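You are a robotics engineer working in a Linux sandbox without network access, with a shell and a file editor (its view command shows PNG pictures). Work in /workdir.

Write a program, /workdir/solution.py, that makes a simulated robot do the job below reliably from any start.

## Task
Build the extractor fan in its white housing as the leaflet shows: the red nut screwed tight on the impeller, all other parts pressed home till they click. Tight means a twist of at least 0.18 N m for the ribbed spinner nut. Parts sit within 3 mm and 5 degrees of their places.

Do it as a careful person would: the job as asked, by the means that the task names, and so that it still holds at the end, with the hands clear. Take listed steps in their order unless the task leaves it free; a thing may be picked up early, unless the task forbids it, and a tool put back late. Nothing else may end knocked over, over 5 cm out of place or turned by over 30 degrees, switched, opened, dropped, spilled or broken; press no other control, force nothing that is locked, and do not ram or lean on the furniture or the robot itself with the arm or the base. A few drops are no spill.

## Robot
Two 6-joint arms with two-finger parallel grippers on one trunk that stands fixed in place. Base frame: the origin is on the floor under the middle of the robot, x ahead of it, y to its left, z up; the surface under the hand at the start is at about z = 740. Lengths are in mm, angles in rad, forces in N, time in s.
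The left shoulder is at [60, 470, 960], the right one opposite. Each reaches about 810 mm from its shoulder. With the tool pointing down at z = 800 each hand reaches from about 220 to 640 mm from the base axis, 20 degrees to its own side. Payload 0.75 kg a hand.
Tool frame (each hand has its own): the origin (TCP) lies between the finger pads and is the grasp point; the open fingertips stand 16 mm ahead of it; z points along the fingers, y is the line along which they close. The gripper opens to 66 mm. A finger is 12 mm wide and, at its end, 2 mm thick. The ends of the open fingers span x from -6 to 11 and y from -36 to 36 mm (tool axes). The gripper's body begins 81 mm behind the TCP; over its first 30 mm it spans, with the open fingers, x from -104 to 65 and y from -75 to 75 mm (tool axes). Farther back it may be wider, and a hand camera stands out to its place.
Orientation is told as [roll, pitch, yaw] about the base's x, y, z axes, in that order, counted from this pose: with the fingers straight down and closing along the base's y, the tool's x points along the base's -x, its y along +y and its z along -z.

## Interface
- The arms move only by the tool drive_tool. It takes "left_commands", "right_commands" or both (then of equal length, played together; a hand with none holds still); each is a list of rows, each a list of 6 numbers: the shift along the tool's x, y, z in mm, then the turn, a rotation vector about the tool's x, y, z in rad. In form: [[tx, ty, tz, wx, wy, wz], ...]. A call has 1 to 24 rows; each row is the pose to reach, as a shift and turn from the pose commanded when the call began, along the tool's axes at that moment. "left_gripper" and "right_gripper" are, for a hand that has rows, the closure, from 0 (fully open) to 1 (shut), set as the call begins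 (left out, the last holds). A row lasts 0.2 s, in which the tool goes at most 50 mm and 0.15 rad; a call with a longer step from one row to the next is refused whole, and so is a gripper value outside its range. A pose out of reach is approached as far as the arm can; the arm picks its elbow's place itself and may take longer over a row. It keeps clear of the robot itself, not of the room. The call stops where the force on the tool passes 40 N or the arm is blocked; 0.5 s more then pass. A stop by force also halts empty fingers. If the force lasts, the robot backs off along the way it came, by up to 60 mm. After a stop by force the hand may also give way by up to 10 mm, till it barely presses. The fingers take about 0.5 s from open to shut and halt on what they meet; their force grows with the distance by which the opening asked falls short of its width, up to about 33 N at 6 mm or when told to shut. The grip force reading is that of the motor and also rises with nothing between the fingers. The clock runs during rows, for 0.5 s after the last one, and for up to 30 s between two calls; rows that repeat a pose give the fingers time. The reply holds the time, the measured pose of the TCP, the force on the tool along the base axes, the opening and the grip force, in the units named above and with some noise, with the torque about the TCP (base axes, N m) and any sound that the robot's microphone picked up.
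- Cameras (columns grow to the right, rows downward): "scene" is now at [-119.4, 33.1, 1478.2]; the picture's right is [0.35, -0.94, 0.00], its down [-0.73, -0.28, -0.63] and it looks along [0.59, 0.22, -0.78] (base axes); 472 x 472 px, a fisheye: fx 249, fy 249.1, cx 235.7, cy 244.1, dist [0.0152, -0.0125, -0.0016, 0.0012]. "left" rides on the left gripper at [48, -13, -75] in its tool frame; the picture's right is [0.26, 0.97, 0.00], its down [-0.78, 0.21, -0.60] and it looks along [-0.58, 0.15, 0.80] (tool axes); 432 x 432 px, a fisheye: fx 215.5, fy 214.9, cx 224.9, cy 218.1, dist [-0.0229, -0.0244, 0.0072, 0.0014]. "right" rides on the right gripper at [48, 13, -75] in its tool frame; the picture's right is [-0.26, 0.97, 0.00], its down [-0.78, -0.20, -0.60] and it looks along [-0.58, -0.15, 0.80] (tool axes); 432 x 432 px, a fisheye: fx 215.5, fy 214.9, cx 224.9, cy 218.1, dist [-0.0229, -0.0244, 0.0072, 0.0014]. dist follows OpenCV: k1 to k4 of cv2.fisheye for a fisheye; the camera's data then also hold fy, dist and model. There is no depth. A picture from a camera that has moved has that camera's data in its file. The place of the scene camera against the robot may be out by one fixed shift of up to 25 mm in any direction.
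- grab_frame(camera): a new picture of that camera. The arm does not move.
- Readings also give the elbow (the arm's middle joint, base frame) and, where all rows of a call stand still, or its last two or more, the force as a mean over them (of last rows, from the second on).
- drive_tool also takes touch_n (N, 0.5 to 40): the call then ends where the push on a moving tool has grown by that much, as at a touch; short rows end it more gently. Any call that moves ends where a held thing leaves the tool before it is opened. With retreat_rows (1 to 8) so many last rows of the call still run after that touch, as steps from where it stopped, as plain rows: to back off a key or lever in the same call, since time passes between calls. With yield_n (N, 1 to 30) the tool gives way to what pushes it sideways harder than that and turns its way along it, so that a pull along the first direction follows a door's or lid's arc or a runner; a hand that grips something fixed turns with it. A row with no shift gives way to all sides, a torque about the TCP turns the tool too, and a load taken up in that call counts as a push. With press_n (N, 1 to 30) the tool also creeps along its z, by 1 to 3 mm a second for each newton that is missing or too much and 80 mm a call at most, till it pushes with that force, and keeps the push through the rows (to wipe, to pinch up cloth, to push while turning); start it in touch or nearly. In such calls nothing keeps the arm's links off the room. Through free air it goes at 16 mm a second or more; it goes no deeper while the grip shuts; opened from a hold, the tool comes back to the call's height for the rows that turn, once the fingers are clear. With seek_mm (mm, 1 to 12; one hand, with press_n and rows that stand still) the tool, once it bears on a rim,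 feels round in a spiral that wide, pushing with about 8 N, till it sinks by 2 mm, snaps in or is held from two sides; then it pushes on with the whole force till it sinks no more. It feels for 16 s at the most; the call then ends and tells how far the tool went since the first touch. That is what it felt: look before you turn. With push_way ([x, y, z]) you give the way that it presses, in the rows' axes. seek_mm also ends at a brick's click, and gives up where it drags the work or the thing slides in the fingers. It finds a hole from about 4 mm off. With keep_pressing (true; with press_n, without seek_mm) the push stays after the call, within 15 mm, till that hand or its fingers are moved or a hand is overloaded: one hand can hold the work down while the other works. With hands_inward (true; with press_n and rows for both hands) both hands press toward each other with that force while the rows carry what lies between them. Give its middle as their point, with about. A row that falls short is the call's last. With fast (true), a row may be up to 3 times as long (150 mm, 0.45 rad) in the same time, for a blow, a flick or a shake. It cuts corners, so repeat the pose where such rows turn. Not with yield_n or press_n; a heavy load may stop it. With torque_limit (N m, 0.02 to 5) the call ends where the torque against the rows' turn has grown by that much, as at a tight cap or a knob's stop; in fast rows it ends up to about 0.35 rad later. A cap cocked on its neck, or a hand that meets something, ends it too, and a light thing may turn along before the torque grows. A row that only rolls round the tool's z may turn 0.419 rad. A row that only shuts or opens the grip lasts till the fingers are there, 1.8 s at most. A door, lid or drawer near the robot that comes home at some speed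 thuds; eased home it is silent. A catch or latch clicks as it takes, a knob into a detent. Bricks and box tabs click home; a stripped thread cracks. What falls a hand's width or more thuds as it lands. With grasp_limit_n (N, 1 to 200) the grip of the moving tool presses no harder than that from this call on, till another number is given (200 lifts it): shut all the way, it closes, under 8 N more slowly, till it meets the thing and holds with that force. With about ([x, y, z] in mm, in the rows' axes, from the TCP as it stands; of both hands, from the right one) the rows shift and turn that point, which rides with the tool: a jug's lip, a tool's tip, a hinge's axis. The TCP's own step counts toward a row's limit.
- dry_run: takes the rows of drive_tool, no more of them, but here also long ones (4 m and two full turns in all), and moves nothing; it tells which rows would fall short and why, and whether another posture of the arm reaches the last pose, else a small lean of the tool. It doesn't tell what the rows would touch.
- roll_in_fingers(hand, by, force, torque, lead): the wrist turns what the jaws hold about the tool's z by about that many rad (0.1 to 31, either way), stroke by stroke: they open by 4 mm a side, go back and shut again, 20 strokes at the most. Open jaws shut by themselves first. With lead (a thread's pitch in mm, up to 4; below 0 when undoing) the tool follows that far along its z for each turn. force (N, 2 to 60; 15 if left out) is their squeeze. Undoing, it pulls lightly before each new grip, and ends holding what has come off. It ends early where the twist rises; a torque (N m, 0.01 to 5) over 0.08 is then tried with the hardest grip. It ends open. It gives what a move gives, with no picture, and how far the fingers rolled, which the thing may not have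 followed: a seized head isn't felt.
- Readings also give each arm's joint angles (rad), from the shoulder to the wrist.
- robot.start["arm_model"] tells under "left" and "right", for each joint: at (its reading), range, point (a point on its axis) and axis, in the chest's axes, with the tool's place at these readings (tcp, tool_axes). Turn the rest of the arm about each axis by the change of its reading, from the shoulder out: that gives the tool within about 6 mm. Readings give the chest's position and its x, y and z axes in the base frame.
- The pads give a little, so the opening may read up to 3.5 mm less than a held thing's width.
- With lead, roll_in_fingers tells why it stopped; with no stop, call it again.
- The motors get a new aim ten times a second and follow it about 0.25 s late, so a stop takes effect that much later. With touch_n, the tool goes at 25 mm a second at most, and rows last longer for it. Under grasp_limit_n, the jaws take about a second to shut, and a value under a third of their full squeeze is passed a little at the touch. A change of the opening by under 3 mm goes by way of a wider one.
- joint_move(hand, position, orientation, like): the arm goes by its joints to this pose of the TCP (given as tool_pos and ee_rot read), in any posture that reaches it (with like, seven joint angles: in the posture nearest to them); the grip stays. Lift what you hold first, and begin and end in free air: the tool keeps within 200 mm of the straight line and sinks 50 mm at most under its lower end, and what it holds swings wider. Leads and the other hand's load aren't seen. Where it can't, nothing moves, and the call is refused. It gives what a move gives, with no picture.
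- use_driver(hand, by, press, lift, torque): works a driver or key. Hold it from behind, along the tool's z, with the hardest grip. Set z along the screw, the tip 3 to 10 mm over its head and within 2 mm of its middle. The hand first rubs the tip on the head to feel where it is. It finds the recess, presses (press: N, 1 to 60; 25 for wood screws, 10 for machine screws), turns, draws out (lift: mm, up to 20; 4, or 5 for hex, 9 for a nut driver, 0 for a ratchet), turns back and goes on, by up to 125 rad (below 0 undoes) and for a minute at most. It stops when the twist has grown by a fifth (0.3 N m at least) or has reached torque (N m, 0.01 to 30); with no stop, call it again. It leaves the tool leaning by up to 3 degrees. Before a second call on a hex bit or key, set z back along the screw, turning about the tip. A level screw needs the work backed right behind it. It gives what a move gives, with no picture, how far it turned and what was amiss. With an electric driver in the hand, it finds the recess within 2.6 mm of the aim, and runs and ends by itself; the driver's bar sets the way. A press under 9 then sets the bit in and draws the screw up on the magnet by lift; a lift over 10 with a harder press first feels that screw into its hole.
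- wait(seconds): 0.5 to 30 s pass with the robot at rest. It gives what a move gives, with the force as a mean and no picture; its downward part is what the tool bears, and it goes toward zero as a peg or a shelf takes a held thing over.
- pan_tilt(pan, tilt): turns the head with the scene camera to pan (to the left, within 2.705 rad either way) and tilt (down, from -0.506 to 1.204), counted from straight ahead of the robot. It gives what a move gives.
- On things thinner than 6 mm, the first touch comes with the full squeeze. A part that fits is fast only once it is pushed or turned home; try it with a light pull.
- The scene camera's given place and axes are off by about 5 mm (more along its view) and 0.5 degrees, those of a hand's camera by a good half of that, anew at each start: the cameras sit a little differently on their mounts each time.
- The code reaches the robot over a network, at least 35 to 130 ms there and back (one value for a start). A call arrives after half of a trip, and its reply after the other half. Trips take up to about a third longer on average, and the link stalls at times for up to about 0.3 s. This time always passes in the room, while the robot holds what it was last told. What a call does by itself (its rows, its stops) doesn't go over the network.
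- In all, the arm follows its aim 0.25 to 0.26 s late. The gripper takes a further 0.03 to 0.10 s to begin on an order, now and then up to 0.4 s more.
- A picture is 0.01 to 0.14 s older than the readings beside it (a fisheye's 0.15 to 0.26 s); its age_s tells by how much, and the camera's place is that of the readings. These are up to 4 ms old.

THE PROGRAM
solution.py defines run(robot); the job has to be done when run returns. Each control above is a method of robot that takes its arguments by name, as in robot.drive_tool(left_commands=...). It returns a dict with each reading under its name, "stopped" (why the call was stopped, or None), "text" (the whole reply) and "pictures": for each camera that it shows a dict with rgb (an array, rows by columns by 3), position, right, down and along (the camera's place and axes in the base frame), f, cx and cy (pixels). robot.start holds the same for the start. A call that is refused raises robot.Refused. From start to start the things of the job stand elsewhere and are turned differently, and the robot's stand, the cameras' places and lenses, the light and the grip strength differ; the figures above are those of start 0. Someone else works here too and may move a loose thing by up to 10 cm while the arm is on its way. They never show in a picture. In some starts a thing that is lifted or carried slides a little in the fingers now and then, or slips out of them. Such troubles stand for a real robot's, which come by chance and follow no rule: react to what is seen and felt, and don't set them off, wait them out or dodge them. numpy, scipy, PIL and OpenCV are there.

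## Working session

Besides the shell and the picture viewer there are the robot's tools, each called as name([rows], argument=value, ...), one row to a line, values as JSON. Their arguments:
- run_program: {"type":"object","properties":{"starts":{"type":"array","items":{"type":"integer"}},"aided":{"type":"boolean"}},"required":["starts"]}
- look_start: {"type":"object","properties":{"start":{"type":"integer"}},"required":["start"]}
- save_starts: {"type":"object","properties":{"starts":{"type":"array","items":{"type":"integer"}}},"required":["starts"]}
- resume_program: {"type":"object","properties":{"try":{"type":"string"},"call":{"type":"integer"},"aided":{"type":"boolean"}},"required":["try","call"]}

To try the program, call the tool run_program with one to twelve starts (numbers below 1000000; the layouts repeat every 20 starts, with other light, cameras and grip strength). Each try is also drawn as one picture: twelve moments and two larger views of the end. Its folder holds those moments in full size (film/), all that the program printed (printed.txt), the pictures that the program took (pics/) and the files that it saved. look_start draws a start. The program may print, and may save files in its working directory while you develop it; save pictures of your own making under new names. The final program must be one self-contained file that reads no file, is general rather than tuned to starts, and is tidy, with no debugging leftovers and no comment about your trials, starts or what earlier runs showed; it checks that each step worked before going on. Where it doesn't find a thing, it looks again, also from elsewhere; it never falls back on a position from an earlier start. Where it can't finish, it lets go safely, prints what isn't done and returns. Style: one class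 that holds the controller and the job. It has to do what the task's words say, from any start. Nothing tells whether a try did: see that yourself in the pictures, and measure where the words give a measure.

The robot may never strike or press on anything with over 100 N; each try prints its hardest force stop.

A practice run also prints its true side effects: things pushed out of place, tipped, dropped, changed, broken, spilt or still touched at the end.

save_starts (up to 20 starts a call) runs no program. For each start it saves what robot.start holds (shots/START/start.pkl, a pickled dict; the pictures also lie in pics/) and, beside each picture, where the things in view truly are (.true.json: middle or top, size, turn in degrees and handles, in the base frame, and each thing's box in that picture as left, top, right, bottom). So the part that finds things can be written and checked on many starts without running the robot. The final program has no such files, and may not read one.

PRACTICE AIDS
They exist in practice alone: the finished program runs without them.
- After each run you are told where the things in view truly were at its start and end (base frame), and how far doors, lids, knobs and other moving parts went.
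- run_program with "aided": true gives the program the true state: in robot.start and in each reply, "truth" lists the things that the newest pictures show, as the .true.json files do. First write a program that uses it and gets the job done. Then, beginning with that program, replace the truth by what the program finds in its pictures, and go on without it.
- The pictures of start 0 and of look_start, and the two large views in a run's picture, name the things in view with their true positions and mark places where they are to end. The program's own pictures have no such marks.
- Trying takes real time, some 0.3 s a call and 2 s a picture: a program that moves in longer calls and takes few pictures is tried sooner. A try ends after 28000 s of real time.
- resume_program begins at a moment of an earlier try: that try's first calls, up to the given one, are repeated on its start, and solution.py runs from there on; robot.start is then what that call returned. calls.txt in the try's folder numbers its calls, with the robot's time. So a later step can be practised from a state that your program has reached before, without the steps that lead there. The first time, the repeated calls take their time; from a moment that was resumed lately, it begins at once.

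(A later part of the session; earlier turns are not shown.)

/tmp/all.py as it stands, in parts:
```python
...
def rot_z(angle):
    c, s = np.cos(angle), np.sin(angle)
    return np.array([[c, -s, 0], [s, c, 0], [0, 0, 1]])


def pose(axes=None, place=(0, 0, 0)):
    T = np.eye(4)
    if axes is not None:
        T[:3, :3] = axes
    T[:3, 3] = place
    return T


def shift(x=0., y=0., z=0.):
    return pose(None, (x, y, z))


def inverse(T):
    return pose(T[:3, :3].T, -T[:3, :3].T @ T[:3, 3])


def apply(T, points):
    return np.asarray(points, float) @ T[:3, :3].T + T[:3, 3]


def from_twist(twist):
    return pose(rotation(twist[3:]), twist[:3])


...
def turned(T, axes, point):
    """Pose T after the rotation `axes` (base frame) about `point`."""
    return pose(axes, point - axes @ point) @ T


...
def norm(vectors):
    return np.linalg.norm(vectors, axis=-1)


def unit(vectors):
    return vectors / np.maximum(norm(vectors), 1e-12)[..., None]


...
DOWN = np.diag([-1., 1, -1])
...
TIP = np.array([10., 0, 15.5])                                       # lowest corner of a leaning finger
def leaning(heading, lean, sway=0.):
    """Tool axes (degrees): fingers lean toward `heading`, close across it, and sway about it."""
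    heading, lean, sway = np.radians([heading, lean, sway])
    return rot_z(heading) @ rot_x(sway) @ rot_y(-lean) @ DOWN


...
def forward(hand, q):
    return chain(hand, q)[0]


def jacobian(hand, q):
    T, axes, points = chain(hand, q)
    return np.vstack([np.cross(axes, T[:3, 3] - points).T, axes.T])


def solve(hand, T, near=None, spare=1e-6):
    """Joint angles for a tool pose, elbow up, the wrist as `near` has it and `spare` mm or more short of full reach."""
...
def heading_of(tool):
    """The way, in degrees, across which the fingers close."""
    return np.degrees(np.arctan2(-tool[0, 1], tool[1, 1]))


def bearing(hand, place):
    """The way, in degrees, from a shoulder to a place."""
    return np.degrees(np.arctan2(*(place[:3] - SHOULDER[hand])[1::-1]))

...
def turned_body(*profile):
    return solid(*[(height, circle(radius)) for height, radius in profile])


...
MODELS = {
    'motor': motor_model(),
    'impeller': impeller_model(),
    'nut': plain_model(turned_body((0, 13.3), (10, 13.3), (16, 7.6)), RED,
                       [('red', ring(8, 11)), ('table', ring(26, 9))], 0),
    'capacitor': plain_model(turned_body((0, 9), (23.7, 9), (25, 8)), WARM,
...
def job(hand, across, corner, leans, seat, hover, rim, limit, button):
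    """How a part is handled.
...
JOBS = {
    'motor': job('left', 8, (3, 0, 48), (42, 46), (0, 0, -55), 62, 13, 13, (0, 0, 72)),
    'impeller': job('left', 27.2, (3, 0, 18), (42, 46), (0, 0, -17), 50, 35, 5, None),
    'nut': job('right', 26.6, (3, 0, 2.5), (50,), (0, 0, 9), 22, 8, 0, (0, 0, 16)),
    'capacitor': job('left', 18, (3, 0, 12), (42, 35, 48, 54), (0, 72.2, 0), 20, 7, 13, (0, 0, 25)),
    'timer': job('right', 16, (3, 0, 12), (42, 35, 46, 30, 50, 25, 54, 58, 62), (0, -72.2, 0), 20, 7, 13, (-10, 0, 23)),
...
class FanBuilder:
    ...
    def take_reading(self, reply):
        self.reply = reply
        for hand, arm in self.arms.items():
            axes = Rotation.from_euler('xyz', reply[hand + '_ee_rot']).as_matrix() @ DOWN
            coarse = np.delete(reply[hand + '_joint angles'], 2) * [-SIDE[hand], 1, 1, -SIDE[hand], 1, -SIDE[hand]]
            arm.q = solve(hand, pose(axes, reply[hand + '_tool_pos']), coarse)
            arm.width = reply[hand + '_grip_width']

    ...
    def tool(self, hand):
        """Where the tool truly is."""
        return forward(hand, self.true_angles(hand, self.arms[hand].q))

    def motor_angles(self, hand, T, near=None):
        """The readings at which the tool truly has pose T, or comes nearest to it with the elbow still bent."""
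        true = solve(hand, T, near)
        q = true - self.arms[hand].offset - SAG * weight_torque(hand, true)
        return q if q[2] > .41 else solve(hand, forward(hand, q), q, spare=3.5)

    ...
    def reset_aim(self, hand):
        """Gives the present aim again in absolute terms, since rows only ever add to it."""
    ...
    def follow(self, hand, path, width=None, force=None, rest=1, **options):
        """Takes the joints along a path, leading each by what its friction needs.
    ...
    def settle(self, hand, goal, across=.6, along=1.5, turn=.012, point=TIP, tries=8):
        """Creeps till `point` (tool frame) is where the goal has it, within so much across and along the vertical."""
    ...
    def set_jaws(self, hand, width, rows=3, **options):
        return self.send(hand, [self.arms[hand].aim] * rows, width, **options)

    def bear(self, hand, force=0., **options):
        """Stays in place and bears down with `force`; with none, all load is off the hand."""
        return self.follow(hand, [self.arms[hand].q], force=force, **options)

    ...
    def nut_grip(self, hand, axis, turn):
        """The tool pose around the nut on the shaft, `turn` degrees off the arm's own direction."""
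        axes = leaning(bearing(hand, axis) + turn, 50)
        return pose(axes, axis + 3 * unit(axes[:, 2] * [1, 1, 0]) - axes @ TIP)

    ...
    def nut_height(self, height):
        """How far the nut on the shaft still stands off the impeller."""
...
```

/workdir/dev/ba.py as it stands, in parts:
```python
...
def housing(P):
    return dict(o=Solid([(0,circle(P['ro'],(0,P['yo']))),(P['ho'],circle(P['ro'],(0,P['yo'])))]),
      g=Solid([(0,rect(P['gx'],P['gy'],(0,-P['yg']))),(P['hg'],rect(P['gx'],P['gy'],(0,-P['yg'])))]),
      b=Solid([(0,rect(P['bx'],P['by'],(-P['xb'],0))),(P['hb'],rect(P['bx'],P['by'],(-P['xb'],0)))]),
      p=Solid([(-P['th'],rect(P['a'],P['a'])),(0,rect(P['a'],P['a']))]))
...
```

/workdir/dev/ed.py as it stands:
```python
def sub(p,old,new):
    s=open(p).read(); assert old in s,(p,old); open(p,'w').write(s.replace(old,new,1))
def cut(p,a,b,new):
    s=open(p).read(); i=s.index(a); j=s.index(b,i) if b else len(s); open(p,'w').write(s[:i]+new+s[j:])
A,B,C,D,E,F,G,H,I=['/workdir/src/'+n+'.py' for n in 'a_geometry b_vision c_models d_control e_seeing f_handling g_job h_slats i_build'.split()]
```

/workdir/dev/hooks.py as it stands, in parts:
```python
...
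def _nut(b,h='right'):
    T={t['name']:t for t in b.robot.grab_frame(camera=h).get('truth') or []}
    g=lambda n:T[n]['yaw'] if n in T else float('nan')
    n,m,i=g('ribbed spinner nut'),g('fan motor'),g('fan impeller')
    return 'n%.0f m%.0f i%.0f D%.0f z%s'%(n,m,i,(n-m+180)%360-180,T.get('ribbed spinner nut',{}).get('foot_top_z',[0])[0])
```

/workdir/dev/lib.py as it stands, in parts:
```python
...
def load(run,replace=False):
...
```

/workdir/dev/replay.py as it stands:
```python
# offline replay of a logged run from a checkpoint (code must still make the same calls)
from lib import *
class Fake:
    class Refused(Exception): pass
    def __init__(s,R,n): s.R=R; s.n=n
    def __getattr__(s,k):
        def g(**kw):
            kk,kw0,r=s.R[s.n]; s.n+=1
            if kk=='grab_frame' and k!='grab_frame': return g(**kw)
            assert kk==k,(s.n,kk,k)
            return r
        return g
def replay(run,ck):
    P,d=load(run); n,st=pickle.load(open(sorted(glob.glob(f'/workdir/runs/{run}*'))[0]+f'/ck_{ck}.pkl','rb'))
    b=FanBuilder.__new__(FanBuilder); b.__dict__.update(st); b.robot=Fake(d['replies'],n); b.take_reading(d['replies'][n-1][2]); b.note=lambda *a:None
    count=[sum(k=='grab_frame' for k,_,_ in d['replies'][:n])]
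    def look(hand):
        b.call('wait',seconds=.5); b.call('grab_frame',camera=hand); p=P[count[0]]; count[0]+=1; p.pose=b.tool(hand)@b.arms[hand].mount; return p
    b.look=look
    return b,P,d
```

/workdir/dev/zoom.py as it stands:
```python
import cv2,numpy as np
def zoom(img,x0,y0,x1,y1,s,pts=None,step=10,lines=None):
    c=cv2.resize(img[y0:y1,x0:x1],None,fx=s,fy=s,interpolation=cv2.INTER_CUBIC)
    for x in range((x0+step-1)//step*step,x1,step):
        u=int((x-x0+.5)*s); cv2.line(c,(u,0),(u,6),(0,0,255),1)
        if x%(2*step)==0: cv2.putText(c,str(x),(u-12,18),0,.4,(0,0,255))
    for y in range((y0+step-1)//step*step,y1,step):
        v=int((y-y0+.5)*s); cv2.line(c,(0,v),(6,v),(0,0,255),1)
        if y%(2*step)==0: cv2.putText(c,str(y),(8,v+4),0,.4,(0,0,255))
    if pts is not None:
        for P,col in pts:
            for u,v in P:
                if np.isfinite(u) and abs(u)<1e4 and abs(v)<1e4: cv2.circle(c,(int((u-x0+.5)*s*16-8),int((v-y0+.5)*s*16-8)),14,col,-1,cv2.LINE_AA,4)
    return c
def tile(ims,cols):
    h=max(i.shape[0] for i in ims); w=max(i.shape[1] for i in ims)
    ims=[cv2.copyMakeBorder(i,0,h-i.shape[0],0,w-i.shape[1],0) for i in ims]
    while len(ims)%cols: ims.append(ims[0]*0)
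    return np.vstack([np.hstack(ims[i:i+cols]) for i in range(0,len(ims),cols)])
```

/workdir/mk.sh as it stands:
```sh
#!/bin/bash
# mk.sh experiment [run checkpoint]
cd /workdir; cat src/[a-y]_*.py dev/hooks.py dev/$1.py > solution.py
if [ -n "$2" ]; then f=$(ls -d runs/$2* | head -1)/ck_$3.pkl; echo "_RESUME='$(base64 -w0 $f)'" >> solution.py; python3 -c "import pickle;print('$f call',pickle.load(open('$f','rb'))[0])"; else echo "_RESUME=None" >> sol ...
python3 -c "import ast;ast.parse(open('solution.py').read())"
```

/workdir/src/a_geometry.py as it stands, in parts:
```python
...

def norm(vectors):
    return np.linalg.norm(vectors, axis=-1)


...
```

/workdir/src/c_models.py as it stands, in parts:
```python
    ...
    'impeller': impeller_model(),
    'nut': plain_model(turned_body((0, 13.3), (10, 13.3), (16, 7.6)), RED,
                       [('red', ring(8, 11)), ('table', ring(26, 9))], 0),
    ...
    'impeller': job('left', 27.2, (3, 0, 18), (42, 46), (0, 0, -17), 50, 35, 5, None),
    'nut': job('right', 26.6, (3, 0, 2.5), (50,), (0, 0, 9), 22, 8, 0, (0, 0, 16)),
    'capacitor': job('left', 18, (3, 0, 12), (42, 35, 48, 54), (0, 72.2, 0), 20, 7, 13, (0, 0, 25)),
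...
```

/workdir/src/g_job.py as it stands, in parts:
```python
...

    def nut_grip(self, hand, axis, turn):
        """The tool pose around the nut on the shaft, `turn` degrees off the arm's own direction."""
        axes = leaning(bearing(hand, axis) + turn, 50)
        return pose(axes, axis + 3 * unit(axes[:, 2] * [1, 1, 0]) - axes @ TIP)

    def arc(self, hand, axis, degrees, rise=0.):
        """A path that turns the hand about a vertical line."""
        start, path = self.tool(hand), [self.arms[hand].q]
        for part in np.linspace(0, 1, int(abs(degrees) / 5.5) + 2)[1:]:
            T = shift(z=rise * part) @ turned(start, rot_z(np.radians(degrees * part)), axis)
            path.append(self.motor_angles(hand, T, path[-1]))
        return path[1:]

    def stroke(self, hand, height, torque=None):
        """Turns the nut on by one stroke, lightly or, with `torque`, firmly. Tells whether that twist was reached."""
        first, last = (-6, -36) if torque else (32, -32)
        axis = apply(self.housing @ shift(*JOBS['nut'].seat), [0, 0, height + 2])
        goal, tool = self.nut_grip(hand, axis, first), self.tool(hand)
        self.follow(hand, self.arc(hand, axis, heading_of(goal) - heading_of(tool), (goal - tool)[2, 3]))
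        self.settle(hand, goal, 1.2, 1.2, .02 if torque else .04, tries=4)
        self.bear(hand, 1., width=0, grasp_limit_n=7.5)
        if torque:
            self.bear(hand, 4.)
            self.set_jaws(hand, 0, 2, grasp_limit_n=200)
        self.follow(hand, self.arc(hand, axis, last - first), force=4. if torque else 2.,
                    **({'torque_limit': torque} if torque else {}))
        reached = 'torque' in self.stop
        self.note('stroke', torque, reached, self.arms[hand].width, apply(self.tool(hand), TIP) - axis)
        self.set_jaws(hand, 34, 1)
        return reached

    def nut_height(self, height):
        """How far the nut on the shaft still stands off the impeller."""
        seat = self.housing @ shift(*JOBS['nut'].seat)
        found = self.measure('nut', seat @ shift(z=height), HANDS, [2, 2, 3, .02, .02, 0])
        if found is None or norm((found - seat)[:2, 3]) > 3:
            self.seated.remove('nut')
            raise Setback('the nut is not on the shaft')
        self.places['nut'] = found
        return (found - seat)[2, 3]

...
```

View /workdir/v/a.png

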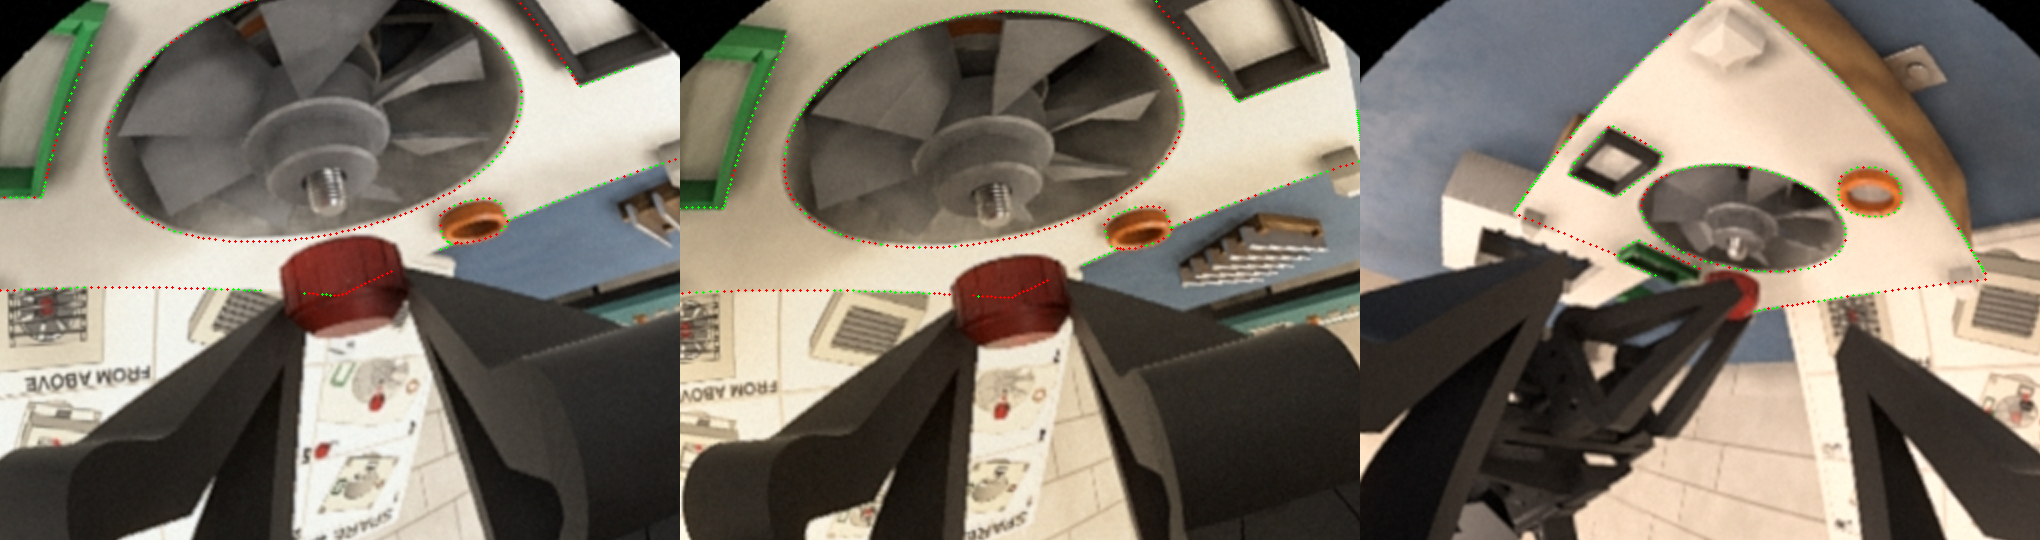

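```bash
cd /workdir/dev && cat > bench.py <<'EOF'
# collects every logged measure with its pictures and truth
from lib import *
KEY=dict(motor='motor',impeller='impeller',nut='nut',capacitor='capac',timer='timer',switch='switch',cover='cover')
def cases(pattern):
    out=[]
    for run in sorted(glob.glob('/workdir/runs/'+pattern)):
        r=os.path.basename(run); P,d=load(r); b=d['b']; log=open(run+'/log.txt').read().split('\n'); last=[]; first=None
        for l in log:
            w=l.split()
            if len(w)>3 and w[2]=='picture': last=(last+[(int(w[3]),int(w[1][1:]))])[-2:]
            if len(w)>3 and w[2]=='measure':
                name=w[3] if w[4]!='slat' else w[3]+' slat'; call=int(w[1][1:]); pics=[P[i] for i,c in last if c>=call-2]
                tw=np.array(l.split('[')[1].split(']')[0].split(),float)/[1,1,1,57,57,57]; v=np.array(l.split('T[')[1].split(']')[0].split(),float)
                found=b.housing@from_twist(np.r_[v[:3],np.radians(v[3:])]); guess=found@inverse(from_twist(tw))
                things=[t for k,kw,rr in d['replies'][call-3:call] if k=='grab_frame' for t in (rr.get('truth') or [])]
                things=[t for t in things if (KEY.get(name) or 'grille') in t['name']]
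                if not things: continue
                t=min(things,key=lambda t:norm(np.array(t['centre'][:2])-(inverse(b.housing)@found)[:2,3]-[580,0]))
                held=[h for h,(n,_) in pics[0].held.items() if n==name]
                out.append(Record(run=r,call=call,name=name,pics=pics,guess=guess,found=found,b=b,held=held[0] if held else None,true=np.r_[np.array(t['centre'][:2])-[580,0],t['foot_top_z'][0]-805],t=t))
    return out
def err(c,T):
    m=MODELS[c.name].hull.corners; L=inverse(c.b.housing)@T
    return np.r_[apply(L,[0,0,m[:,2].max()/2])[:2],L[2,3]]-c.true
if __name__=='__main__':
    C=cases('03[57]_*'); pickle.dump([dict(vars(c),b=dict(vars(c.b))) for c in C if c.held or c.name=='nut'],open('/tmp/cases.pkl','wb'))
    for name in JOBS:
        E=[(c,err(c,c.found),err(c,c.guess)) for c in C if c.name==name and c.held]
        if E: print(name,len(E),'found mean',np.mean([e[1] for e in E],0),'sd',np.std([e[1] for e in E],0),'| guess mean',np.mean([e[2] for e in E],0),'sd',np.std([e[2] for e in E],0))
    for c in C:
        if c.name=='nut' and c.held: print(c.run,c.call,err(c,c.found).round(1),err(c,c.guess).round(1),c.t['tilt'])
EOF
python3 bench.py
```

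```text
motor 7 found mean [ 0.18 -0.1   0.39] sd [0.23 0.43 0.37] | guess mean [-0.75  0.57 -0.86] sd [0.49 0.75 0.73]
impeller 7 found mean [-0.15 -0.66 -0.03] sd [0.44 0.66 0.76] | guess mean [-1.58 -0.07 -0.42] sd [0.58 0.53 1.75]
nut 14 found mean [0.34 0.26 0.47] sd [1.33 1.33 0.78] | guess mean [-0.08 -0.26  0.18] sd [1.19 1.15 0.66]
capacitor 9 found mean [0.44 0.21 0.99] sd [0.41 0.5  0.37] | guess mean [-0.49  0.39  0.49] sd [1.1  0.61 1.33]
timer 8 found mean [ 0.35 -0.51  0.19] sd [0.37 0.43 0.28] | guess mean [-0.33 -0.22 -1.65] sd [0.56 0.26 0.73]
switch 6 found mean [-0.2  -0.18 -1.82] sd [0.63 0.21 2.69] | guess mean [-0.68 -0.13 -1.37] sd [0.69 0.4  1.47]
cover 5 found mean [0.14 0.06 1.46] sd [0.32 0.49 1.33] | guess mean [-1.15  0.44  1.51] sd [0.56 0.37 1.46]
first slat 9 found mean [  0.17 -32.92  10.19] sd [ 1.79 46.56 27.43] | guess mean [  0.19 -31.44  10.12] sd [ 1.56 45.27 27.46]
second slat 2 found mean [-11.26  -2.6   -2.8 ] sd [12.41  1.47  5.2 ] | guess mean [-11.36   2.53  -2.81] sd [11.77  0.58  8.4 ]
third slat 4 found mean [ 0.65  0.19 -0.53] sd [0.39 0.19 1.61] | guess mean [ 0.66  0.21 -0.55] sd [0.36 0.22 0.93]
fourth slat 2 found mean [ 0.27 -0.24  0.2 ] sd [0.45 0.73 1.1 ] | guess mean [0.19 0.88 0.05] sd [0.5  0.47 0.22]
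fifth slat 2 found mean [-0.27 -0.16  1.15] sd [0.07 0.45 0.85] | guess mean [0.03 0.91 0.94] sd [0.41 0.59 1.39]
037_start1 239 [0.2 0.7 0.4] [-0.5 -0.8 -0.8] 1
037_start1 245 [0.4 1.5 0.5] [0.2 0.9 0.1] 1
037_start12 213 [ 0.3 -0.6  0.4] [-1.1 -0.9  0.4] 1
037_start12 219 [ 0.  -0.8  1. ] [ 0.5 -1.2  0.1] 1
037_start14 196 [-0.3 -0.3  0.7] [-0.4 -0.8 -0.1] 0
037_start14 202 [-0.5 -0.1  0.4] [-0.6 -0.1  0.8] 1
037_start3 197 [-0.2  0.   0.5] [-0.7 -0.8  0.8] 1
037_start3 203 [ 0.3 -0.5  0.5] [ 0.2 -0.3 -0.2] 1
037_start5 214 [-0.5 -0.9  1.6] [-0.2 -1.4  1. ] 1
037_start5 220 [-1.  -0.9  0.8] [-1.4 -0.8  1.1] 1
037_start6 193 [-0.4 -0.2  1.5] [-0.1 -0.2 -0.6] 0
037_start6 199 [-0.5 -0.4  0.7] [-0.4  0.   0.9] 0
037_start7 198 [ 3.1  2.9 -1.2] [-0.5 -0.7 -0.1] 0
037_start7 204 [ 3.8  3.4 -1.2] [ 3.8  3.3 -1.1] 0
```

```bash
cd /workdir/dev && cp -r ../src ../bak/src_037 && cat > x.py <<'EOF'
from ed import *
sub(C,"turned_body((0, 13.3), (10, 13.3), (16, 7.6))","turned_body((0, 11.8), (1.1, 12.9), (10.4, 12.9), (15.8, 7.9))")
sub(C,"job('right', 26.6, (3, 0, 2.5), (50,)","job('right', 26, (3, 0, 2.5), (50,)")
cut(G,"    def nut_grip","    def nut_height",'''    def nut_grip(self, hand, axis, turn):
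        """The tool pose around the nut on the shaft, `turn` degrees off the arm's own direction."""
        axes = leaning(bearing(hand, axis) + turn, 46)
        return pose(axes, axis + 4 * unit(axes[:, 2] * [1, 1, 0]) - axes @ TIP)

    def swing(self, hand, poses, **options):
        """Takes the hand through a row of true poses."""
        path = [self.arms[hand].q]
        for T in poses:
            path.append(self.motor_angles(hand, T, path[-1]))
        return self.follow(hand, path[1:], **options)

    def stroke(self, hand, height, grip, torque=None):
        """Turns the nut on by one stroke, lightly or, with `torque`, firmly. Tells whether that twist was reached."""
        arm = self.arms[hand]
        first, last = (-6, -33) if torque else (30, -30)
        axis = apply(self.housing @ shift(*JOBS['nut'].seat), [0, 0, height + 2])
        now = heading_of(self.tool(hand)) - bearing(hand, axis)
        self.swing(hand, [self.nut_grip(hand, axis, turn) for turn in steps(now, first, 6)])
        if arm.unsure:
            self.reset_aim(hand)
        self.settle(hand, self.nut_grip(hand, axis, first), 2., 1.8, .04, tries=4)
        self.bear(hand, 1., width=0, grasp_limit_n=grip)
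        start = self.tool(hand)
        self.note('gripped', arm.width, apply(start, TIP) - axis)
        self.swing(hand, [turned(start, rot_z(np.radians(turn)), axis) for turn in steps(0, last - first, 5)],
                   force=2., **({'torque_limit': torque} if torque else {}))
        reached = 'torque' in self.stop
        self.note('stroke', grip, torque, reached, arm.width, apply(self.tool(hand), TIP) - axis)
        self.set_jaws(hand, 36, 1)
        return reached

''')
sub(A,"def norm(vectors):",'''def steps(start, end, longest):
    return np.linspace(start, end, int(abs(end - start) / longest) + 2)[1:]


def norm(vectors):''')
s=open(B).read().replace('steps','offsets'); open(B,'w').write(s)
s=open(E).read().replace('steps','around'); open(E,'w').write(s)
EOF
python3 x.py; grep -n "steps\|offsets\|around" ../src/*.py | cut -c1-150
cat > e15.py <<'EOF'
def experiment(b):
    h='right'; height=b.nut_height(7.5); b.note('nut',_nut(b))
    for grip in (1.5,2.5,4,6):
        for k in range(5):
            b.stroke(h,height,grip); height-=.15; b.note('nut',_nut(b))
        height=b.nut_height(height)
        if b.catches<1: break
EOF
cd ..; ./mk.sh e15 037_start14 nutin
```

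```text
../src/a_geometry.py:92:def steps(start, end, longest):
../src/b_vision.py:145:    offsets = np.arange(-reach - 1, reach + 1.01, .5)
../src/b_vision.py:146:    line = edges.pixels[:, None] + offsets[None, :, None] * edges.normal[:, None]
../src/b_vision.py:149:    change, offsets = profile[:, :-2] - profile[:, 2:], offsets[1:-1]
../src/b_vision.py:151:    best = np.argmax((fall * np.exp(-.5 * (offsets / reach) ** 2))[:, 1:-1], 1) + 1
../src/b_vision.py:153:    offset = offsets[best] + .5 * np.clip(.5 * (before - after) / np.minimum(before - 2 * peak + after, -1e-6), -1, 1)
../src/b_vision.py:198:    offsets = np.arange(-reach, reach + 1, 2)
../src/b_vision.py:199:    slides = np.stack(np.meshgrid(offsets, offsets), -1).reshape(-1, 2)
../src/d_control.py:89:        """Plays a list of joint aims, one a row, splitting steps that are too long. Tells whether all were played."""
../src/e_seeing.py:43:        """Fits joint offsets, camera mounts and the housing's pose to all sightings."""
../src/e_seeing.py:133:    def look_around(self, name):
../src/e_seeing.py:137:        around = np.arange(-135, 136, 3.)
../src/e_seeing.py:143:        return self.spot(pictures, name, grid(place[0] + around, place[1] + around, TABLE))
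../src/e_seeing.py:147:        if name in self.places and self.look_around(name):
../src/g_job.py:5:        """The tool pose around the nut on the shaft, `turn` degrees off the arm's own direction."""
../src/g_job.py:22:        self.swing(hand, [self.nut_grip(hand, axis, turn) for turn in steps(now, first, 6)])
../src/g_job.py:29:        self.swing(hand, [turned(start, rot_z(np.radians(turn)), axis) for turn in steps(0, last - first, 5)],
runs/037_start14/ck_nutin.pkl call 217
```

resume_program(try="037_start14", call=217, aided=true)

```text
start 14: the program ran to its end; ended at 306 s after 39 calls; force stops 0; side effects: none; picture: runs/038_start14/film.png
truly, at the start (base frame, mm): fan impeller middle [662.0, 171.0, 753.0], turned -69.0 degrees; fan motor middle [475.0, 190.0, 776.0], turned -115.0 degrees; ribbed spinner nut middle [461.0, -402.0, 748.0], turned -112.0 degrees; capacitor middle [539.0, -419.0, 752.0], turned -112.0 degrees; timer module middle [744.0, -390.0, 752.0], turned -56.0 degrees; switch module middle [655.0, -404.0, 752.0], turned -104.0 degrees; fan cover middle [513.0, -213.0, 761.0], turned -109.0 degrees; grille slat middle [547.0, 389.0, 760.0], turned -87.0 degrees; grille slat middle [575.0, 390.0, 760.0], turned -87.0 degrees; grille slat middle [603.0, 392.0, 760.0], turned -87.0 degrees; grille slat middle [631.0, 393.0, 760.0], turned -87.0 degrees; grille slat middle [659.0, 394.0, 760.0], turned -87.0 degrees
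truly, at the end (base frame, mm): fan impeller middle [580.0, 1.0, 802.0], turned -93.0 degrees; fan motor middle [580.0, 0.0, 787.0], turned -105.0 degrees; ribbed spinner nut middle [580.0, 0.0, 830.0], turned 171.0 degrees; timer module middle [744.0, -390.0, 752.0], turned -56.0 degrees; fan cover middle [513.0, -213.0, 761.0], turned -109.0 degrees; grille slat middle [547.0, 389.0, 760.0], turned -87.0 degrees; grille slat middle [575.0, 390.0, 760.0], turned -87.0 degrees; grille slat middle [603.0, 392.0, 760.0], turned -87.0 degrees; grille slat middle [631.0, 393.0, 760.0], turned -87.0 degrees; grille slat middle [659.0, 394.0, 760.0], turned -87.0 degrees; leaflet middle [849.0, 119.0, 873.0], turned -93.0 degrees; slat stand middle [603.0, 392.0, 748.0], turned -87.0 degrees
```

```bash
cd /workdir; grep -v -E "picture|align|truth" runs/038*/log.txt | tr -s ' ' | cut -c1-150
```

```text
267.8 c221 measure nut 0.57 39 [ 0.23 -0.16 0.05 -0.22 0.19 -0. ] T[ 0.2 -0.2 16.6 -0.2 0.2 -0. ] [22]
267.8 c222 nut n-102 m-102 i-85 D0 z822.0
269.6 c223 settled right 0 [ 0.33 0.89 1.64 0.37 -0.17 0.02]
270.6 c224 gripped 25.20 [ 0.96 2.16 -2.16]
 c225 !! stopped in row 6 (right hand): the held thing left the tool; the commanded pose is now the measured one
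272.3 c225 stroke 1.50 None False 23.80 [-0.57 -0.45 -6.21]
273.2 c227 nut n-106 m-102 i-85 D-4 z822.0
275.6 c229 settled right 0 [-0.31 -0.88 0.24 -0.16 -0.12 -0.25]
276.6 c230 gripped 25.20 [ 1.41 3.61 -1.26]
 c231 !! heard: pop
279.9 c231 stroke 1.50 None False 24.10 [ 3.8 -4.09 -4.59]
280.9 c233 nut n-144 m-105 i-88 D-39 z822.0
284.6 c235 settled right 1 [-0.08 -0.23 -0.7 -0.05 0.14 -0.25]
285.6 c236 gripped 24.90 [1.22 4.02 1.1 ]
 c237 !! stopped in row 6 (right hand): the held thing left the tool; the commanded pose is now the measured one
287.1 c237 stroke 1.50 None False 23.80 [-0.22 1.13 -1.12]
288.4 c239 nut n-146 m-106 i-89 D-40 z822.0
291.5 c242 settled right 1 [-0.78 1.1 0.46 0.01 -0.15 -0.04]
292.6 c243 gripped 24.90 [ 1.49 2.48 -0.67]
 c244 !! stopped in row 6 (right hand): the held thing left the tool; the commanded pose is now the measured one
294.2 c244 stroke 1.50 None False 23.50 [-1.15 0.37 -2.37]
295.4 c246 nut n-147 m-104 i-87 D-43 z822.0
297.6 c248 settled right 0 [-1.22 -0.43 0.29 -0.14 0.22 -0.15]
298.5 c249 gripped 24.90 [ 1.6 3.12 -2.63]
302.4 c250 stroke 1.50 None False 23.80 [ 3.01 -3.02 -7.86]
303.4 c252 nut n171 m-105 i-93 D-84 z822.0
305.5 c256 measure nut 0.66 38 [ 0.27 -0.02 1. -0.1 0.1 0. ] T[ 0.3 -0. 16.8 -0.1 0.1 0. ] [24]
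```

```bash
cd /workdir/dev && cat > t29.py <<'EOF'
from replay import *
P,d=load(sys.argv[1]); R=d['replies']; b=d['b']; h='right'
ax=apply(b.housing,[0,0,9]); aim=None
n0,st=pickle.load(open(sorted(glob.glob(f'/workdir/runs/{sys.argv[2]}*'))[0]+'/ck_nutin.pkl','rb')); A=forward(h,st['arms'][h].aim); qa=st['arms'][h].aim
if sys.argv[1]==sys.argv[2]: R=R[n0:]
for i,(k,kw,r) in enumerate(R[:int(sys.argv[3])]):
    if k=='grab_frame': continue
    b.take_reading(r); q=b.arms[h].q
    if k=='drive_tool' and h+'_commands' in kw: A=A@from_twist(np.array(kw[h+'_commands'][-1]))
    if k=='joint_move': A=pose(Rotation.from_euler('xyz',kw['orientation']).as_matrix()@DOWN,kw['position'])
    if r['stopped']: A=forward(h,q)
    qa=solve(h,A,q); J=jacobian(h,q); tau=J[:3].T@np.array(r[h+'_force'])*1e-3+J[3:].T@np.array(r[h+'_moment'])
    print(n0+i+1,k[:5],len(kw.get(h+'_commands',[])),'w%.1f ff%.1f'%(r[h+'_grip_width'],r[h+'_finger_force']),'tip',(apply(b.tool(h),TIP)-ax).round(1),'aim-q',((qa-q)*1e3).round().astype(int),'tau',tau.round(2))
EOF
python3 t29.py 038 037_start14 40 | tr -s ' ' | sed 's/\[ /[/g'; python3 t29.py 037_start14 037_start14 30 | tr -s ' ' | sed 's/\[ /[/g'
```

```text
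218 wait 0 w33.6 ff0.1 tip [2.3 1.5 3. ] aim-q [-1 -11 4 28 -10 -27] tau [0.99 -1.04 1.02 0.01 0.75 0.02]
220 wait 0 w33.6 ff0.1 tip [2.3 1.5 2.9] aim-q [-1 -11 4 27 -10 -27] tau [0.48 -1.48 0.62 0.01 0.54 0.02]
223 drive 5 w33.6 ff0.0 tip [0.9 2.9 7.9] aim-q [-3 -5 -18 11 2 -8] tau [2.48 0.61 3.53 -0.15 3.34 0. ]
224 drive 2 w25.2 ff5.5 tip [1. 2.2 7.4] aim-q [1 -30 -2 7 -5 -4] tau [0.99 1.16 1.64 -0.15 1.07 0.01]
225 drive 14 w23.8 ff2.3 tip [-0.6 -0.4 3.3] aim-q [0 0 0 0 0 0] tau [1.14 1.95 4.06 -0.2 2.33 -0.06]
226 drive 1 w35.7 ff0.0 tip [-0.1 0.2 5.2] aim-q [1 0 6 -5 -5 4] tau [0.5 1.41 3.49 -0.16 2.02 0.02]
228 drive 5 w35.7 ff0.0 tip [5.4 7.2 27.2] aim-q [-2 13 -5 -2 4 0] tau [3.13 0.93 3.69 -0.14 3.44 -0.03]
229 joint 0 w35.7 ff0.1 tip [1.6 4.7 9.2] aim-q [-2 -11 -5 2 -4 -1] tau [1.64 0.8 2.99 -0.19 2.65 0.01]
230 drive 2 w25.2 ff7.9 tip [1.4 3.6 8.1] aim-q [1 -27 -6 5 -2 -1] tau [1.3 1.14 2.19 -0.11 1.62 0.02]
231 drive 14 w24.1 ff2.7 tip [3.8 -4.1 4.8] aim-q [5 6 -23 1 1 10] tau [-3. -1.58 2.9 0.08 3. -0.21]
232 drive 1 w36.0 ff0.0 tip [4.7 -3.6 4.9] aim-q [5 3 -20 6 5 8] tau [-2.03 -2.04 1.55 -0.18 1.88 -0.31]
234 drive 11 w36.0 ff0.1 tip [0.2 2.8 5.2] aim-q [-1 -5 -19 -1 1 4] tau [2.69 1.11 3.73 -0.1 3.31 0.05]
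235 drive 2 w36.0 ff0.0 tip [1.3 4. 10. ] aim-q [-1 -56 -17 2 0 1] tau [-0.03 4.37 2.84 -0.53 0.72 0.02]
236 drive 2 w24.9 ff6.3 tip [1.2 4. 10.4] aim-q [0 -26 -6 2 0 -1] tau [1.36 1.3 2.98 -0.25 2.34 -0.01]
237 drive 14 w23.8 ff2.5 tip [-0.2 1.1 8.1] aim-q [0 0 0 0 0 0] tau [1.38 1.56 4.28 -0.27 2.65 -0.06]
238 drive 1 w35.7 ff0.1 tip [-0.1 1.9 8.8] aim-q [1 -1 2 -13 -1 10] tau [1.3 0.55 2.03 -0.08 1.41 -0.06]
240 drive 4 w35.7 ff0.1 tip [5.3 6.4 22.3] aim-q [1 6 0 -12 0 11] tau [2.53 0.94 3.56 -0.2 3.24 -0.02]
241 joint 0 w35.7 ff0.0 tip [3.5 4. 11.9] aim-q [0 -5 -4 0 -1 5] tau [-0.87 -2.22 -1.91 0.28 -0.85 0.04]
242 drive 2 w35.7 ff0.2 tip [2.1 2.7 8.6] aim-q [4 -28 0 2 -2 -2] tau [-0.91 -0.76 -1.74 0.06 -1.53 -0.04]
243 drive 2 w24.9 ff7.0 tip [1.5 2.5 8.4] aim-q [1 -26 -5 1 -3 1] tau [1.56 1.12 2.09 -0.08 1.57 -0.01]
244 drive 14 w23.5 ff3.3 tip [-1.2 0.4 6.7] aim-q [0 0 0 0 0 0] tau [1.66 1.87 4.39 -0.24 2.69 -0.06]
245 drive 1 w35.7 ff0.0 tip [-0.5 0.2 7. ] aim-q [2 -2 4 -3 -3 -3] tau [0.75 -0.52 0.68 0.14 0.86 0.07]
247 drive 4 w35.7 ff0.1 tip [5.6 6.5 18.9] aim-q [0 -4 20 4 -9 -10] tau [2.96 1.34 3.89 -0.19 3.49 -0.02]
248 joint 0 w35.7 ff0.1 tip [2.5 4.2 8.7] aim-q [0 -6 -6 -3 2 7] tau [-0.81 -2.27 -1.94 0.18 -0.87 -0.05]
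249 drive 2 w24.9 ff7.5 tip [1.6 3.1 6.3] aim-q [1 -27 -6 8 -4 -3] tau [-0.5 0.41 -0.58 0.05 -0.75 0.06]
250 drive 14 w23.8 ff3.3 tip [3. -3. 1.1] aim-q [5 0 -14 1 0 16] tau [-3.21 -1.03 2.96 0.03 2.98 -0.16]
251 drive 1 w35.7 ff0.0 tip [2.5 -2.9 0.2] aim-q [4 -1 -14 2 -1 9] tau [-1.95 -1.44 2.9 0.09 2.97 -0.25]
253 wait 0 w35.7 ff0.1 tip [2.4 -2.8 -0. ] aim-q [3 -2 -14 2 -1 9] tau [-2.02 -1.36 2.64 0.03 2.7 -0.26]
255 wait 0 w35.7 ff0.0 tip [2.5 -2.7 -0.2] aim-q [3 -3 -13 2 -1 9] tau [-2.32 -1.08 2.62 -0.05 2.62 -0.29]
218 wait 0 w33.6 ff0.0 tip [2.4 1.1 2.9] aim-q [-1 -10 2 27 -8 -26] tau [0.63 -1.76 0.51 0.04 0.55 0.04]
220 wait 0 w33.6 ff0.0 tip [2.4 1.1 2.8] aim-q [-1 -10 2 27 -8 -26] tau [1.3 -1.75 0.55 0.07 0.71 0.02]
222 drive 5 w33.6 ff0.2 tip [2. -0.1 7.9] aim-q [0 -3 -25 -3 6 6] tau [2.68 -0.19 2.71 -0.24 2.71 -0.02]
223 drive 2 w33.6 ff0.1 tip [3.9 1.2 12.6] aim-q [7 -57 -12 1 -9 3] tau [-0.24 4.7 2.98 -0.65 0.5 0.07]
224 drive 3 w33.6 ff0.1 tip [-0.3 2.3 6. ] aim-q [3 -7 -1 5 0 -3] tau [0.21 -1.71 -0.29 0.1 0.39 -0.02]
225 drive 2 w33.6 ff0.0 tip [-0.7 3. 8.8] aim-q [1 -61 -2 7 -9 -6] tau [-0.13 3.9 1.87 -0.48 -0.14 -0. ]
226 drive 2 w33.6 ff0.0 tip [0.2 3.4 11.7] aim-q [1 -56 -7 4 -12 0] tau [0.76 3.56 2.33 -0.46 0.69 -0.02]
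227 drive 2 w25.2 ff9.1 tip [0.9 2.8 12. ] aim-q [1 -27 -9 4 3 0] tau [0.7 0.66 1.11 -0.08 0.67 0.03]
228 drive 13 w24.4 ff6.6 tip [5.1 -4.6 11.8] aim-q [8 2 -16 -4 -3 10] tau [-2.79 -2.27 2.57 0.16 2.67 -0.15]
229 drive 1 w34.5 ff0.4 tip [5.1 -4.5 11.6] aim-q [8 2 -15 -4 -3 10] tau [-2.77 -3.22 1.15 -0. 2.16 -0.02]
230 drive 13 w34.5 ff0.0 tip [5.7 2.8 8.8] aim-q [-3 -5 -20 2 7 1] tau [3.26 0.27 3.14 -0.11 3.07 0.06]
231 drive 2 w34.5 ff0.1 tip [-0.2 3.7 10.3] aim-q [2 -56 0 5 3 2] tau [-2.4 1.23 -2.58 0.06 -3.37 -0.03]
232 drive 2 w24.9 ff8.3 tip [-0. 3.1 10.4] aim-q [0 -28 -5 10 -3 -7] tau [0.78 -0.06 0.75 -0.12 0.88 -0.06]
233 drive 13 w25.2 ff9.1 tip [4.8 -3.3 9.1] aim-q [8 5 -29 8 11 -8] tau [-3.56 -1.88 2.57 0.22 2.59 -0.02]
234 drive 1 w34.2 ff0.6 tip [4.7 -4. 9.4] aim-q [7 2 -21 9 -2 -6] tau [-3.49 -1.61 3.05 0.15 3.02 -0.15]
235 drive 13 w34.2 ff0.0 tip [4.7 2.8 9.4] aim-q [-4 -1 -24 3 7 3] tau [2.5 -0.23 2.81 -0.21 2.89 -0.04]
236 drive 2 w34.2 ff0.1 tip [0. 2.6 10.5] aim-q [0 -55 2 13 -1 -9] tau [-2.85 1.15 -2.84 -0.01 -3.58 -0.02]
237 drive 2 w23.5 ff9.4 tip [0.4 1.9 10.5] aim-q [1 -27 -9 3 0 3] tau [0.11 -0.48 -0.26 0.01 -0.07 -0.01]
238 drive 13 w23.8 ff7.0 tip [4.4 -4.2 9.1] aim-q [9 2 -20 -1 4 5] tau [-3.78 -2.02 2.43 0.03 2.69 -0.1 ]
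239 drive 1 w33.9 ff0.1 tip [4.6 -4.2 9.1] aim-q [8 -2 -13 0 -3 3] tau [-2.95 -1.36 3.16 0.31 2.95 -0.09]
240 drive 13 w33.9 ff0.1 tip [5.2 2.5 8.1] aim-q [-4 -3 -25 4 8 0] tau [2.23 0.16 2.94 -0.28 2.84 -0.05]
241 drive 2 w33.9 ff0.0 tip [0.2 2.5 9.6] aim-q [2 -51 -10 1 9 3] tau [-3.11 1.3 -2.44 -0.03 -3.31 0.02]
242 drive 2 w25.2 ff9.0 tip [0.5 1.8 10.3] aim-q [1 -27 -4 12 -6 -5] tau [1.42 1.66 2.69 -0.38 1.82 -0.03]
243 drive 13 w24.9 ff8.6 tip [4. -5. 9.8] aim-q [9 8 -31 5 9 3] tau [-3.46 -0.86 3.3 0.18 2.95 -0.14]
244 drive 1 w33.9 ff0.4 tip [4.1 -5.1 9.8] aim-q [8 5 -26 7 4 1] tau [-3.3 -1.64 3.01 0.26 3.04 -0.06]
245 drive 13 w33.9 ff0.1 tip [5.5 1.4 8.9] aim-q [-3 -1 -26 3 4 2] tau [3.19 0.21 3.17 -0.16 3.25 -0.06]
246 drive 2 w33.9 ff0.0 tip [1.1 2.3 9.3] aim-q [5 -56 0 3 1 4] tau [-2.7 0.28 -3.2 0.05 -3.68 -0.04]
247 drive 2 w24.4 ff6.9 tip [1.6 2.3 11.1] aim-q [0 -25 -5 10 -3 -5] tau [1.42 2.16 3.27 -0.38 2.23 0.04]
```

```bash
cd /workdir; for d in runs/0[12]*_start0 runs/03*_start0; do n=$(grep -c " stroke" $d/log.txt 2>/dev/null); p=$(grep -c "heard.*pop" $d/log.txt 2>/dev/null); echo "$(basename $d) strokes $n pops $p first $(head -1 $d/log.txt | cut -c1-60)"; done; grep -n "def stroke" -A22 $(ls -d runs/02[4-8]*_start0 | tail -1)/solution.py | cut -c1-150
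```

```text
010_start0 strokes 0 pops 0 first 3.8 c2 R [0. 0. 0. 0. 0. 0.] [-3.3   8.86 -2.98  3.3   1.65 
012_start0 strokes 0 pops 0 first 0.8 c1 go left 0 T[400.  330.  980.   29.5 167.5  -2.6]
013_start0 strokes 0 pops 1 first 195.8 c147 go right 0 T[ 400.  -330.   980.   -29.5  167.5  
014_start0 strokes 26 pops 2 first 379.5 c294 go left 0 T[400.  330.  980.   29.5 167.5  -2.6]
015_start0 strokes 0 pops 0 first 336.0 c260 go left 0 T[572.5   1.2 855.1  50.6 130.2 -19.4]
016_start0 strokes 10 pops 1 first 362.6 c283 go right 0 T[ 572.4 -438.7  830.1  -37.9  125.5  
017_start0 strokes 7 pops 1 first    truth fan cover 512 -214 761 y-115 t0; fan impeller 579 1
018_start0 strokes 5 pops 0 first    truth fan cover 512 -214 761 y-115 t0; fan impeller 579 1
019_start0 strokes 44 pops 2 first 493.4 c380 settled right 1 [-0.52 -0.11 -0.65  1.7  -0.98  0
020_start0 strokes 0 pops 2 first 933.8 c652 settled right 1 [-0.13 -0.   -1.16  1.77 -1.29  0
021_start0 strokes 0 pops 3 first 929.7 c651 picture 0 right
022_start0 strokes 0 pops 1 first 938.0 c656 settled right 5 [-0.67 -0.19 -1.63  0.32 -0.28 -0
023_start0 strokes 0 pops 0 first 935.6 c655 settled right 4 [ 0.17  0.49  0.38  0.08 -0.81 -0
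024_start0 strokes 0 pops 1 first 1058.8 c772 go left 75 T[400.  330.  980.   29.5 167.5  -2.6
025_start0 strokes 0 pops 0 first    truth capacitor 575 -363 752 y-86 t0; nut 404 -83 899 y16
026_start0 strokes 0 pops 0 first    truth impeller 406 -82 878 y-165 t1; motor 404 -82 863 y-
027_start0 strokes 0 pops 0 first 0.8 c1 go left 0 T[400.  330.  980.   29.5 167.5  -2.6]
028_start0 strokes 42 pops 3 first 0.8 c1 go left 0 T[400.  330.  980.   29.5 167.5  -2.6]
029_start0 strokes 0 pops 0 first 0.8 c1 go left 0 T[400.  330.  980.   29.5 167.5  -2.6]
030_start0 strokes 0 pops 0 first 403.2 c332 go right 0 T[ 400.  -330.   980.   -29.5  167.5  
031_start0 strokes 0 pops 0 first 403.2 c332 go right 30.06 0.00 T[ 400.  -330.   980.   -29.5
032_start0 strokes 0 pops 0 first 403.2 c332 go right 30.06 0.00 T[ 400.  -330.   980.   -29.5
033_start0 strokes 0 pops 1 first 440.2 c359 settled left 1 [ 0.52  0.68  0.39 -0.01 -0.11  0.
034_start0 strokes 0 pops 0 first 403.2 c332 go left 26.80 0.00 T[491.9 380.3 838.1  87.6  95.
1231:    def stroke(self, hand, height, torque=None):
1232-        """Turns the nut on by one stroke, lightly or, with `torque`, firmly. Tells whether that twist was reached."""
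1233-        first, last = (-6, -36) if torque else (32, -32)
1234-        axis = apply(self.housing @ shift(*JOBS['nut'].seat), [0, 0, height + 2])
1235-        goal, tool = self.nut_grip(hand, axis, first), self.tool(hand)
1236-        self.follow(hand, self.arc(hand, axis, heading_of(goal) - heading_of(tool), (goal - tool)[2, 3]))
1237-        self.settle(hand, goal, 1.2, 1.2, .02 if torque else .04, tries=4)
1238-        self.bear(hand, 1., width=0, grasp_limit_n=7.5)
1239-        if torque:
1240-            self.bear(hand, 4.)
1241-            self.set_jaws(hand, 0, 2, grasp_limit_n=200)
1242-        self.follow(hand, self.arc(hand, axis, last - first), force=4. if torque else 2.,
1243-                    **({'torque_limit': torque} if torque else {}))
1244-        reached = 'torque' in self.stop
1245-        self.note('stroke', torque, reached, self.arms[hand].width, apply(self.tool(hand), TIP) - axis)
1246-        self.set_jaws(hand, 34, 1)
1247-        return reached
1248-
1249-    def nut_height(self, height):
1250-        """How far the nut on the shaft still stands off the impeller."""
1251-        seat = self.housing @ shift(*JOBS['nut'].seat)
1252-        found = self.measure('nut', seat @ shift(z=height), HANDS, [2, 2, 3, .02, .02, 0])
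1253-        if found is None or norm((found - seat)[:2, 3]) > 3:
```

```bash
cd /workdir; for r in 028 019 016 017; do echo == $r; grep -E "heard| stroke|nut n|measure nut" runs/${r}_start0/log.txt | tr -s ' ' | cut -d' ' -f2- | cut -c1-110 | awk '/heard/{print; c=2; next} c>0{print; c--}' | head -24; done; grep -E " stroke|heard| nut n" runs/028_start0/log.txt | tr -s ' ' | cut -d' ' -f2- | cut -c1-90 | tail -42 | head -34
```

```text
== 028
c116 !! heard: snap
c203 measure nut 0.68 40 [-2.39 0.42 1.5 0.36 1.68 -0. ] T[-0.6 -2.4 30. -0.7 1.9 71.2]
c209 measure nut 0.63 38 [ 0.51 0.01 0.68 -0.07 -0.5 0. ] T[-0.3 -1.7 31.3 -0.3 1.4 71.1]
c443 !! heard: pop
c445 !! heard: snap
c445 stroke 0.15 False 22.80 [ 1.24 0.82 -1.58]
c447 nut n74 m-76 i-89 D150 z814.0
c463 !! heard: pop
c464 !! heard: snap
c464 stroke 0.15 False 24.00 [2.23 0.9 0.46]
c466 nut n16 m-78 i-97 D94 z814.0
c496 !! heard: pop
c497 !! heard: snap | stopped in row 6 (right hand): the torque grew by the amount asked; the commanded pose i
File "solution.py", line 1242, in stroke
== 019
c654 !! heard: pop
c654 stroke 35 23.60 24.00 [ 4.55 1.89 1.29 -16.44 -0.01 22.2 ] [ 5.54 0.39 -1.02] 0.14
c661 !! heard: snap
c661 stroke 36 24.40 25.20 [ -1.15 -2.25 4.33 -14.68 -1.14 21.19] [ 0.81 0.81 -3.86] 0.20
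c669 stroke 37 24.00 25.20 [ 1.45 -4.23 6.74 -15.34 -5.84 18.59] [ 2.11 0.98 -1.2 ] 0.21
c712 !! heard: pop
c712 stroke 42 24.00 24.80 [ 2.2 4.02 -1.65 -20.18 -0.59 16.71] [3.61 1.33 2.1 ] 0.13
c719 !! heard: snap
c719 stroke 43 23.60 24.80 [ -2.8 -0.07 0.8 -11.05 -5.02 15.14] [ 1.48 0.77 -0.01] 0.15
== 016
c320 !! heard: pop
c325 stroke 0 23.20 23.20 [ -1.69 -6.29 17.31 -12.23 -18.4 20.57] [2.24 1.21 2.76] 8.50
c339 stroke 1 24.80 24.80 [ -0.68 6.52 -10.33 -6.52 -2.79 9.46] [ 2.34 -0.6 -0.08] 8.20
c348 !! heard: snap
c348 stroke 2 24.00 23.60 [-0.47 3.99 -8.55 -3.47 -5.72 7.44] [ 0.71 0.57 -2.45] 6.60
c360 stroke 3 24.80 23.20 [ 0.5 0.65 -0.54 2.43 -6.35 3.84] [3.16 0.86 1.29] 7.60
== 017
c322 !! heard: pop
c341 stroke 0 24.80 24.80 [ 0.14 -1.91 3.68 -11.49 -5.33 16.78] [ 1.84 0.12 -0.92] 6.90
c352 stroke 1 23.60 23.20 [-1.71 3.35 -0.69 -8.4 -7.92 9.11] [1. 0.59 0.12] 6.00
c300 stroke None False 23.20 [ 1.83 0.97 -0.54]
c308 stroke None False 24.80 [ 1.89 0.74 -0.38]
c316 stroke None False 24.80 [2.1 0.96 0.82]
c320 stroke None False 23.60 [ 0.77 0.88 -0.48]
c328 stroke None False 24.80 [ 0.63 0.72 -2.59]
c337 stroke None False 24.00 [3.39 1.21 0.12]
c341 stroke None False 23.20 [ 2.18 0.73 -1.94]
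c346 stroke None False 24.80 [ 2.52 0.83 -1.62]
c353 stroke None False 24.40 [ 1.2 1.03 -2.83]
c358 stroke None False 23.60 [ 2.87 1.03 -0.18]
c362 stroke None False 24.40 [ 3.3 1.02 -0.59]
c370 stroke None False 24.80 [ 2.24 1.08 -0.1 ]
c374 stroke None False 23.60 [ 2.74 1.04 -1.81]
c382 stroke None False 24.80 [3.03 1.2 2.33]
c386 stroke None False 24.00 [2.29 0.91 0.04]
c390 stroke None False 23.20 [ 1.41 0.78 -1.15]
c398 stroke None False 24.80 [ 1.07 0.65 -1.83]
c409 stroke None False 23.60 [2.19 0.82 0.94]
c415 stroke None False 23.20 [ 4.27 1.14 -0.75]
c420 stroke None False 24.80 [ 1.31 0.79 -1.32]
c424 stroke None False 24.40 [2.1 0.91 0.49]
c436 stroke 0.15 False 24.00 [ 1.23 0.7 -0.66]
c438 nut n104 m-76 i-87 D-180 z815.0
c443 !! heard: pop
c445 !! heard: snap
c445 stroke 0.15 False 22.80 [ 1.24 0.82 -1.58]
c447 nut n74 m-76 i-89 D150 z814.0
c456 stroke 0.15 False 24.00 [3.11 1.01 2.21]
c458 nut n44 m-76 i-95 D120 z814.0
c463 !! heard: pop
c464 !! heard: snap
c464 stroke 0.15 False 24.00 [2.23 0.9 0.46]
c466 nut n16 m-78 i-97 D94 z814.0
c471 stroke 0.15 False 22.80 [ 0.26 0.7 -1.78]
```

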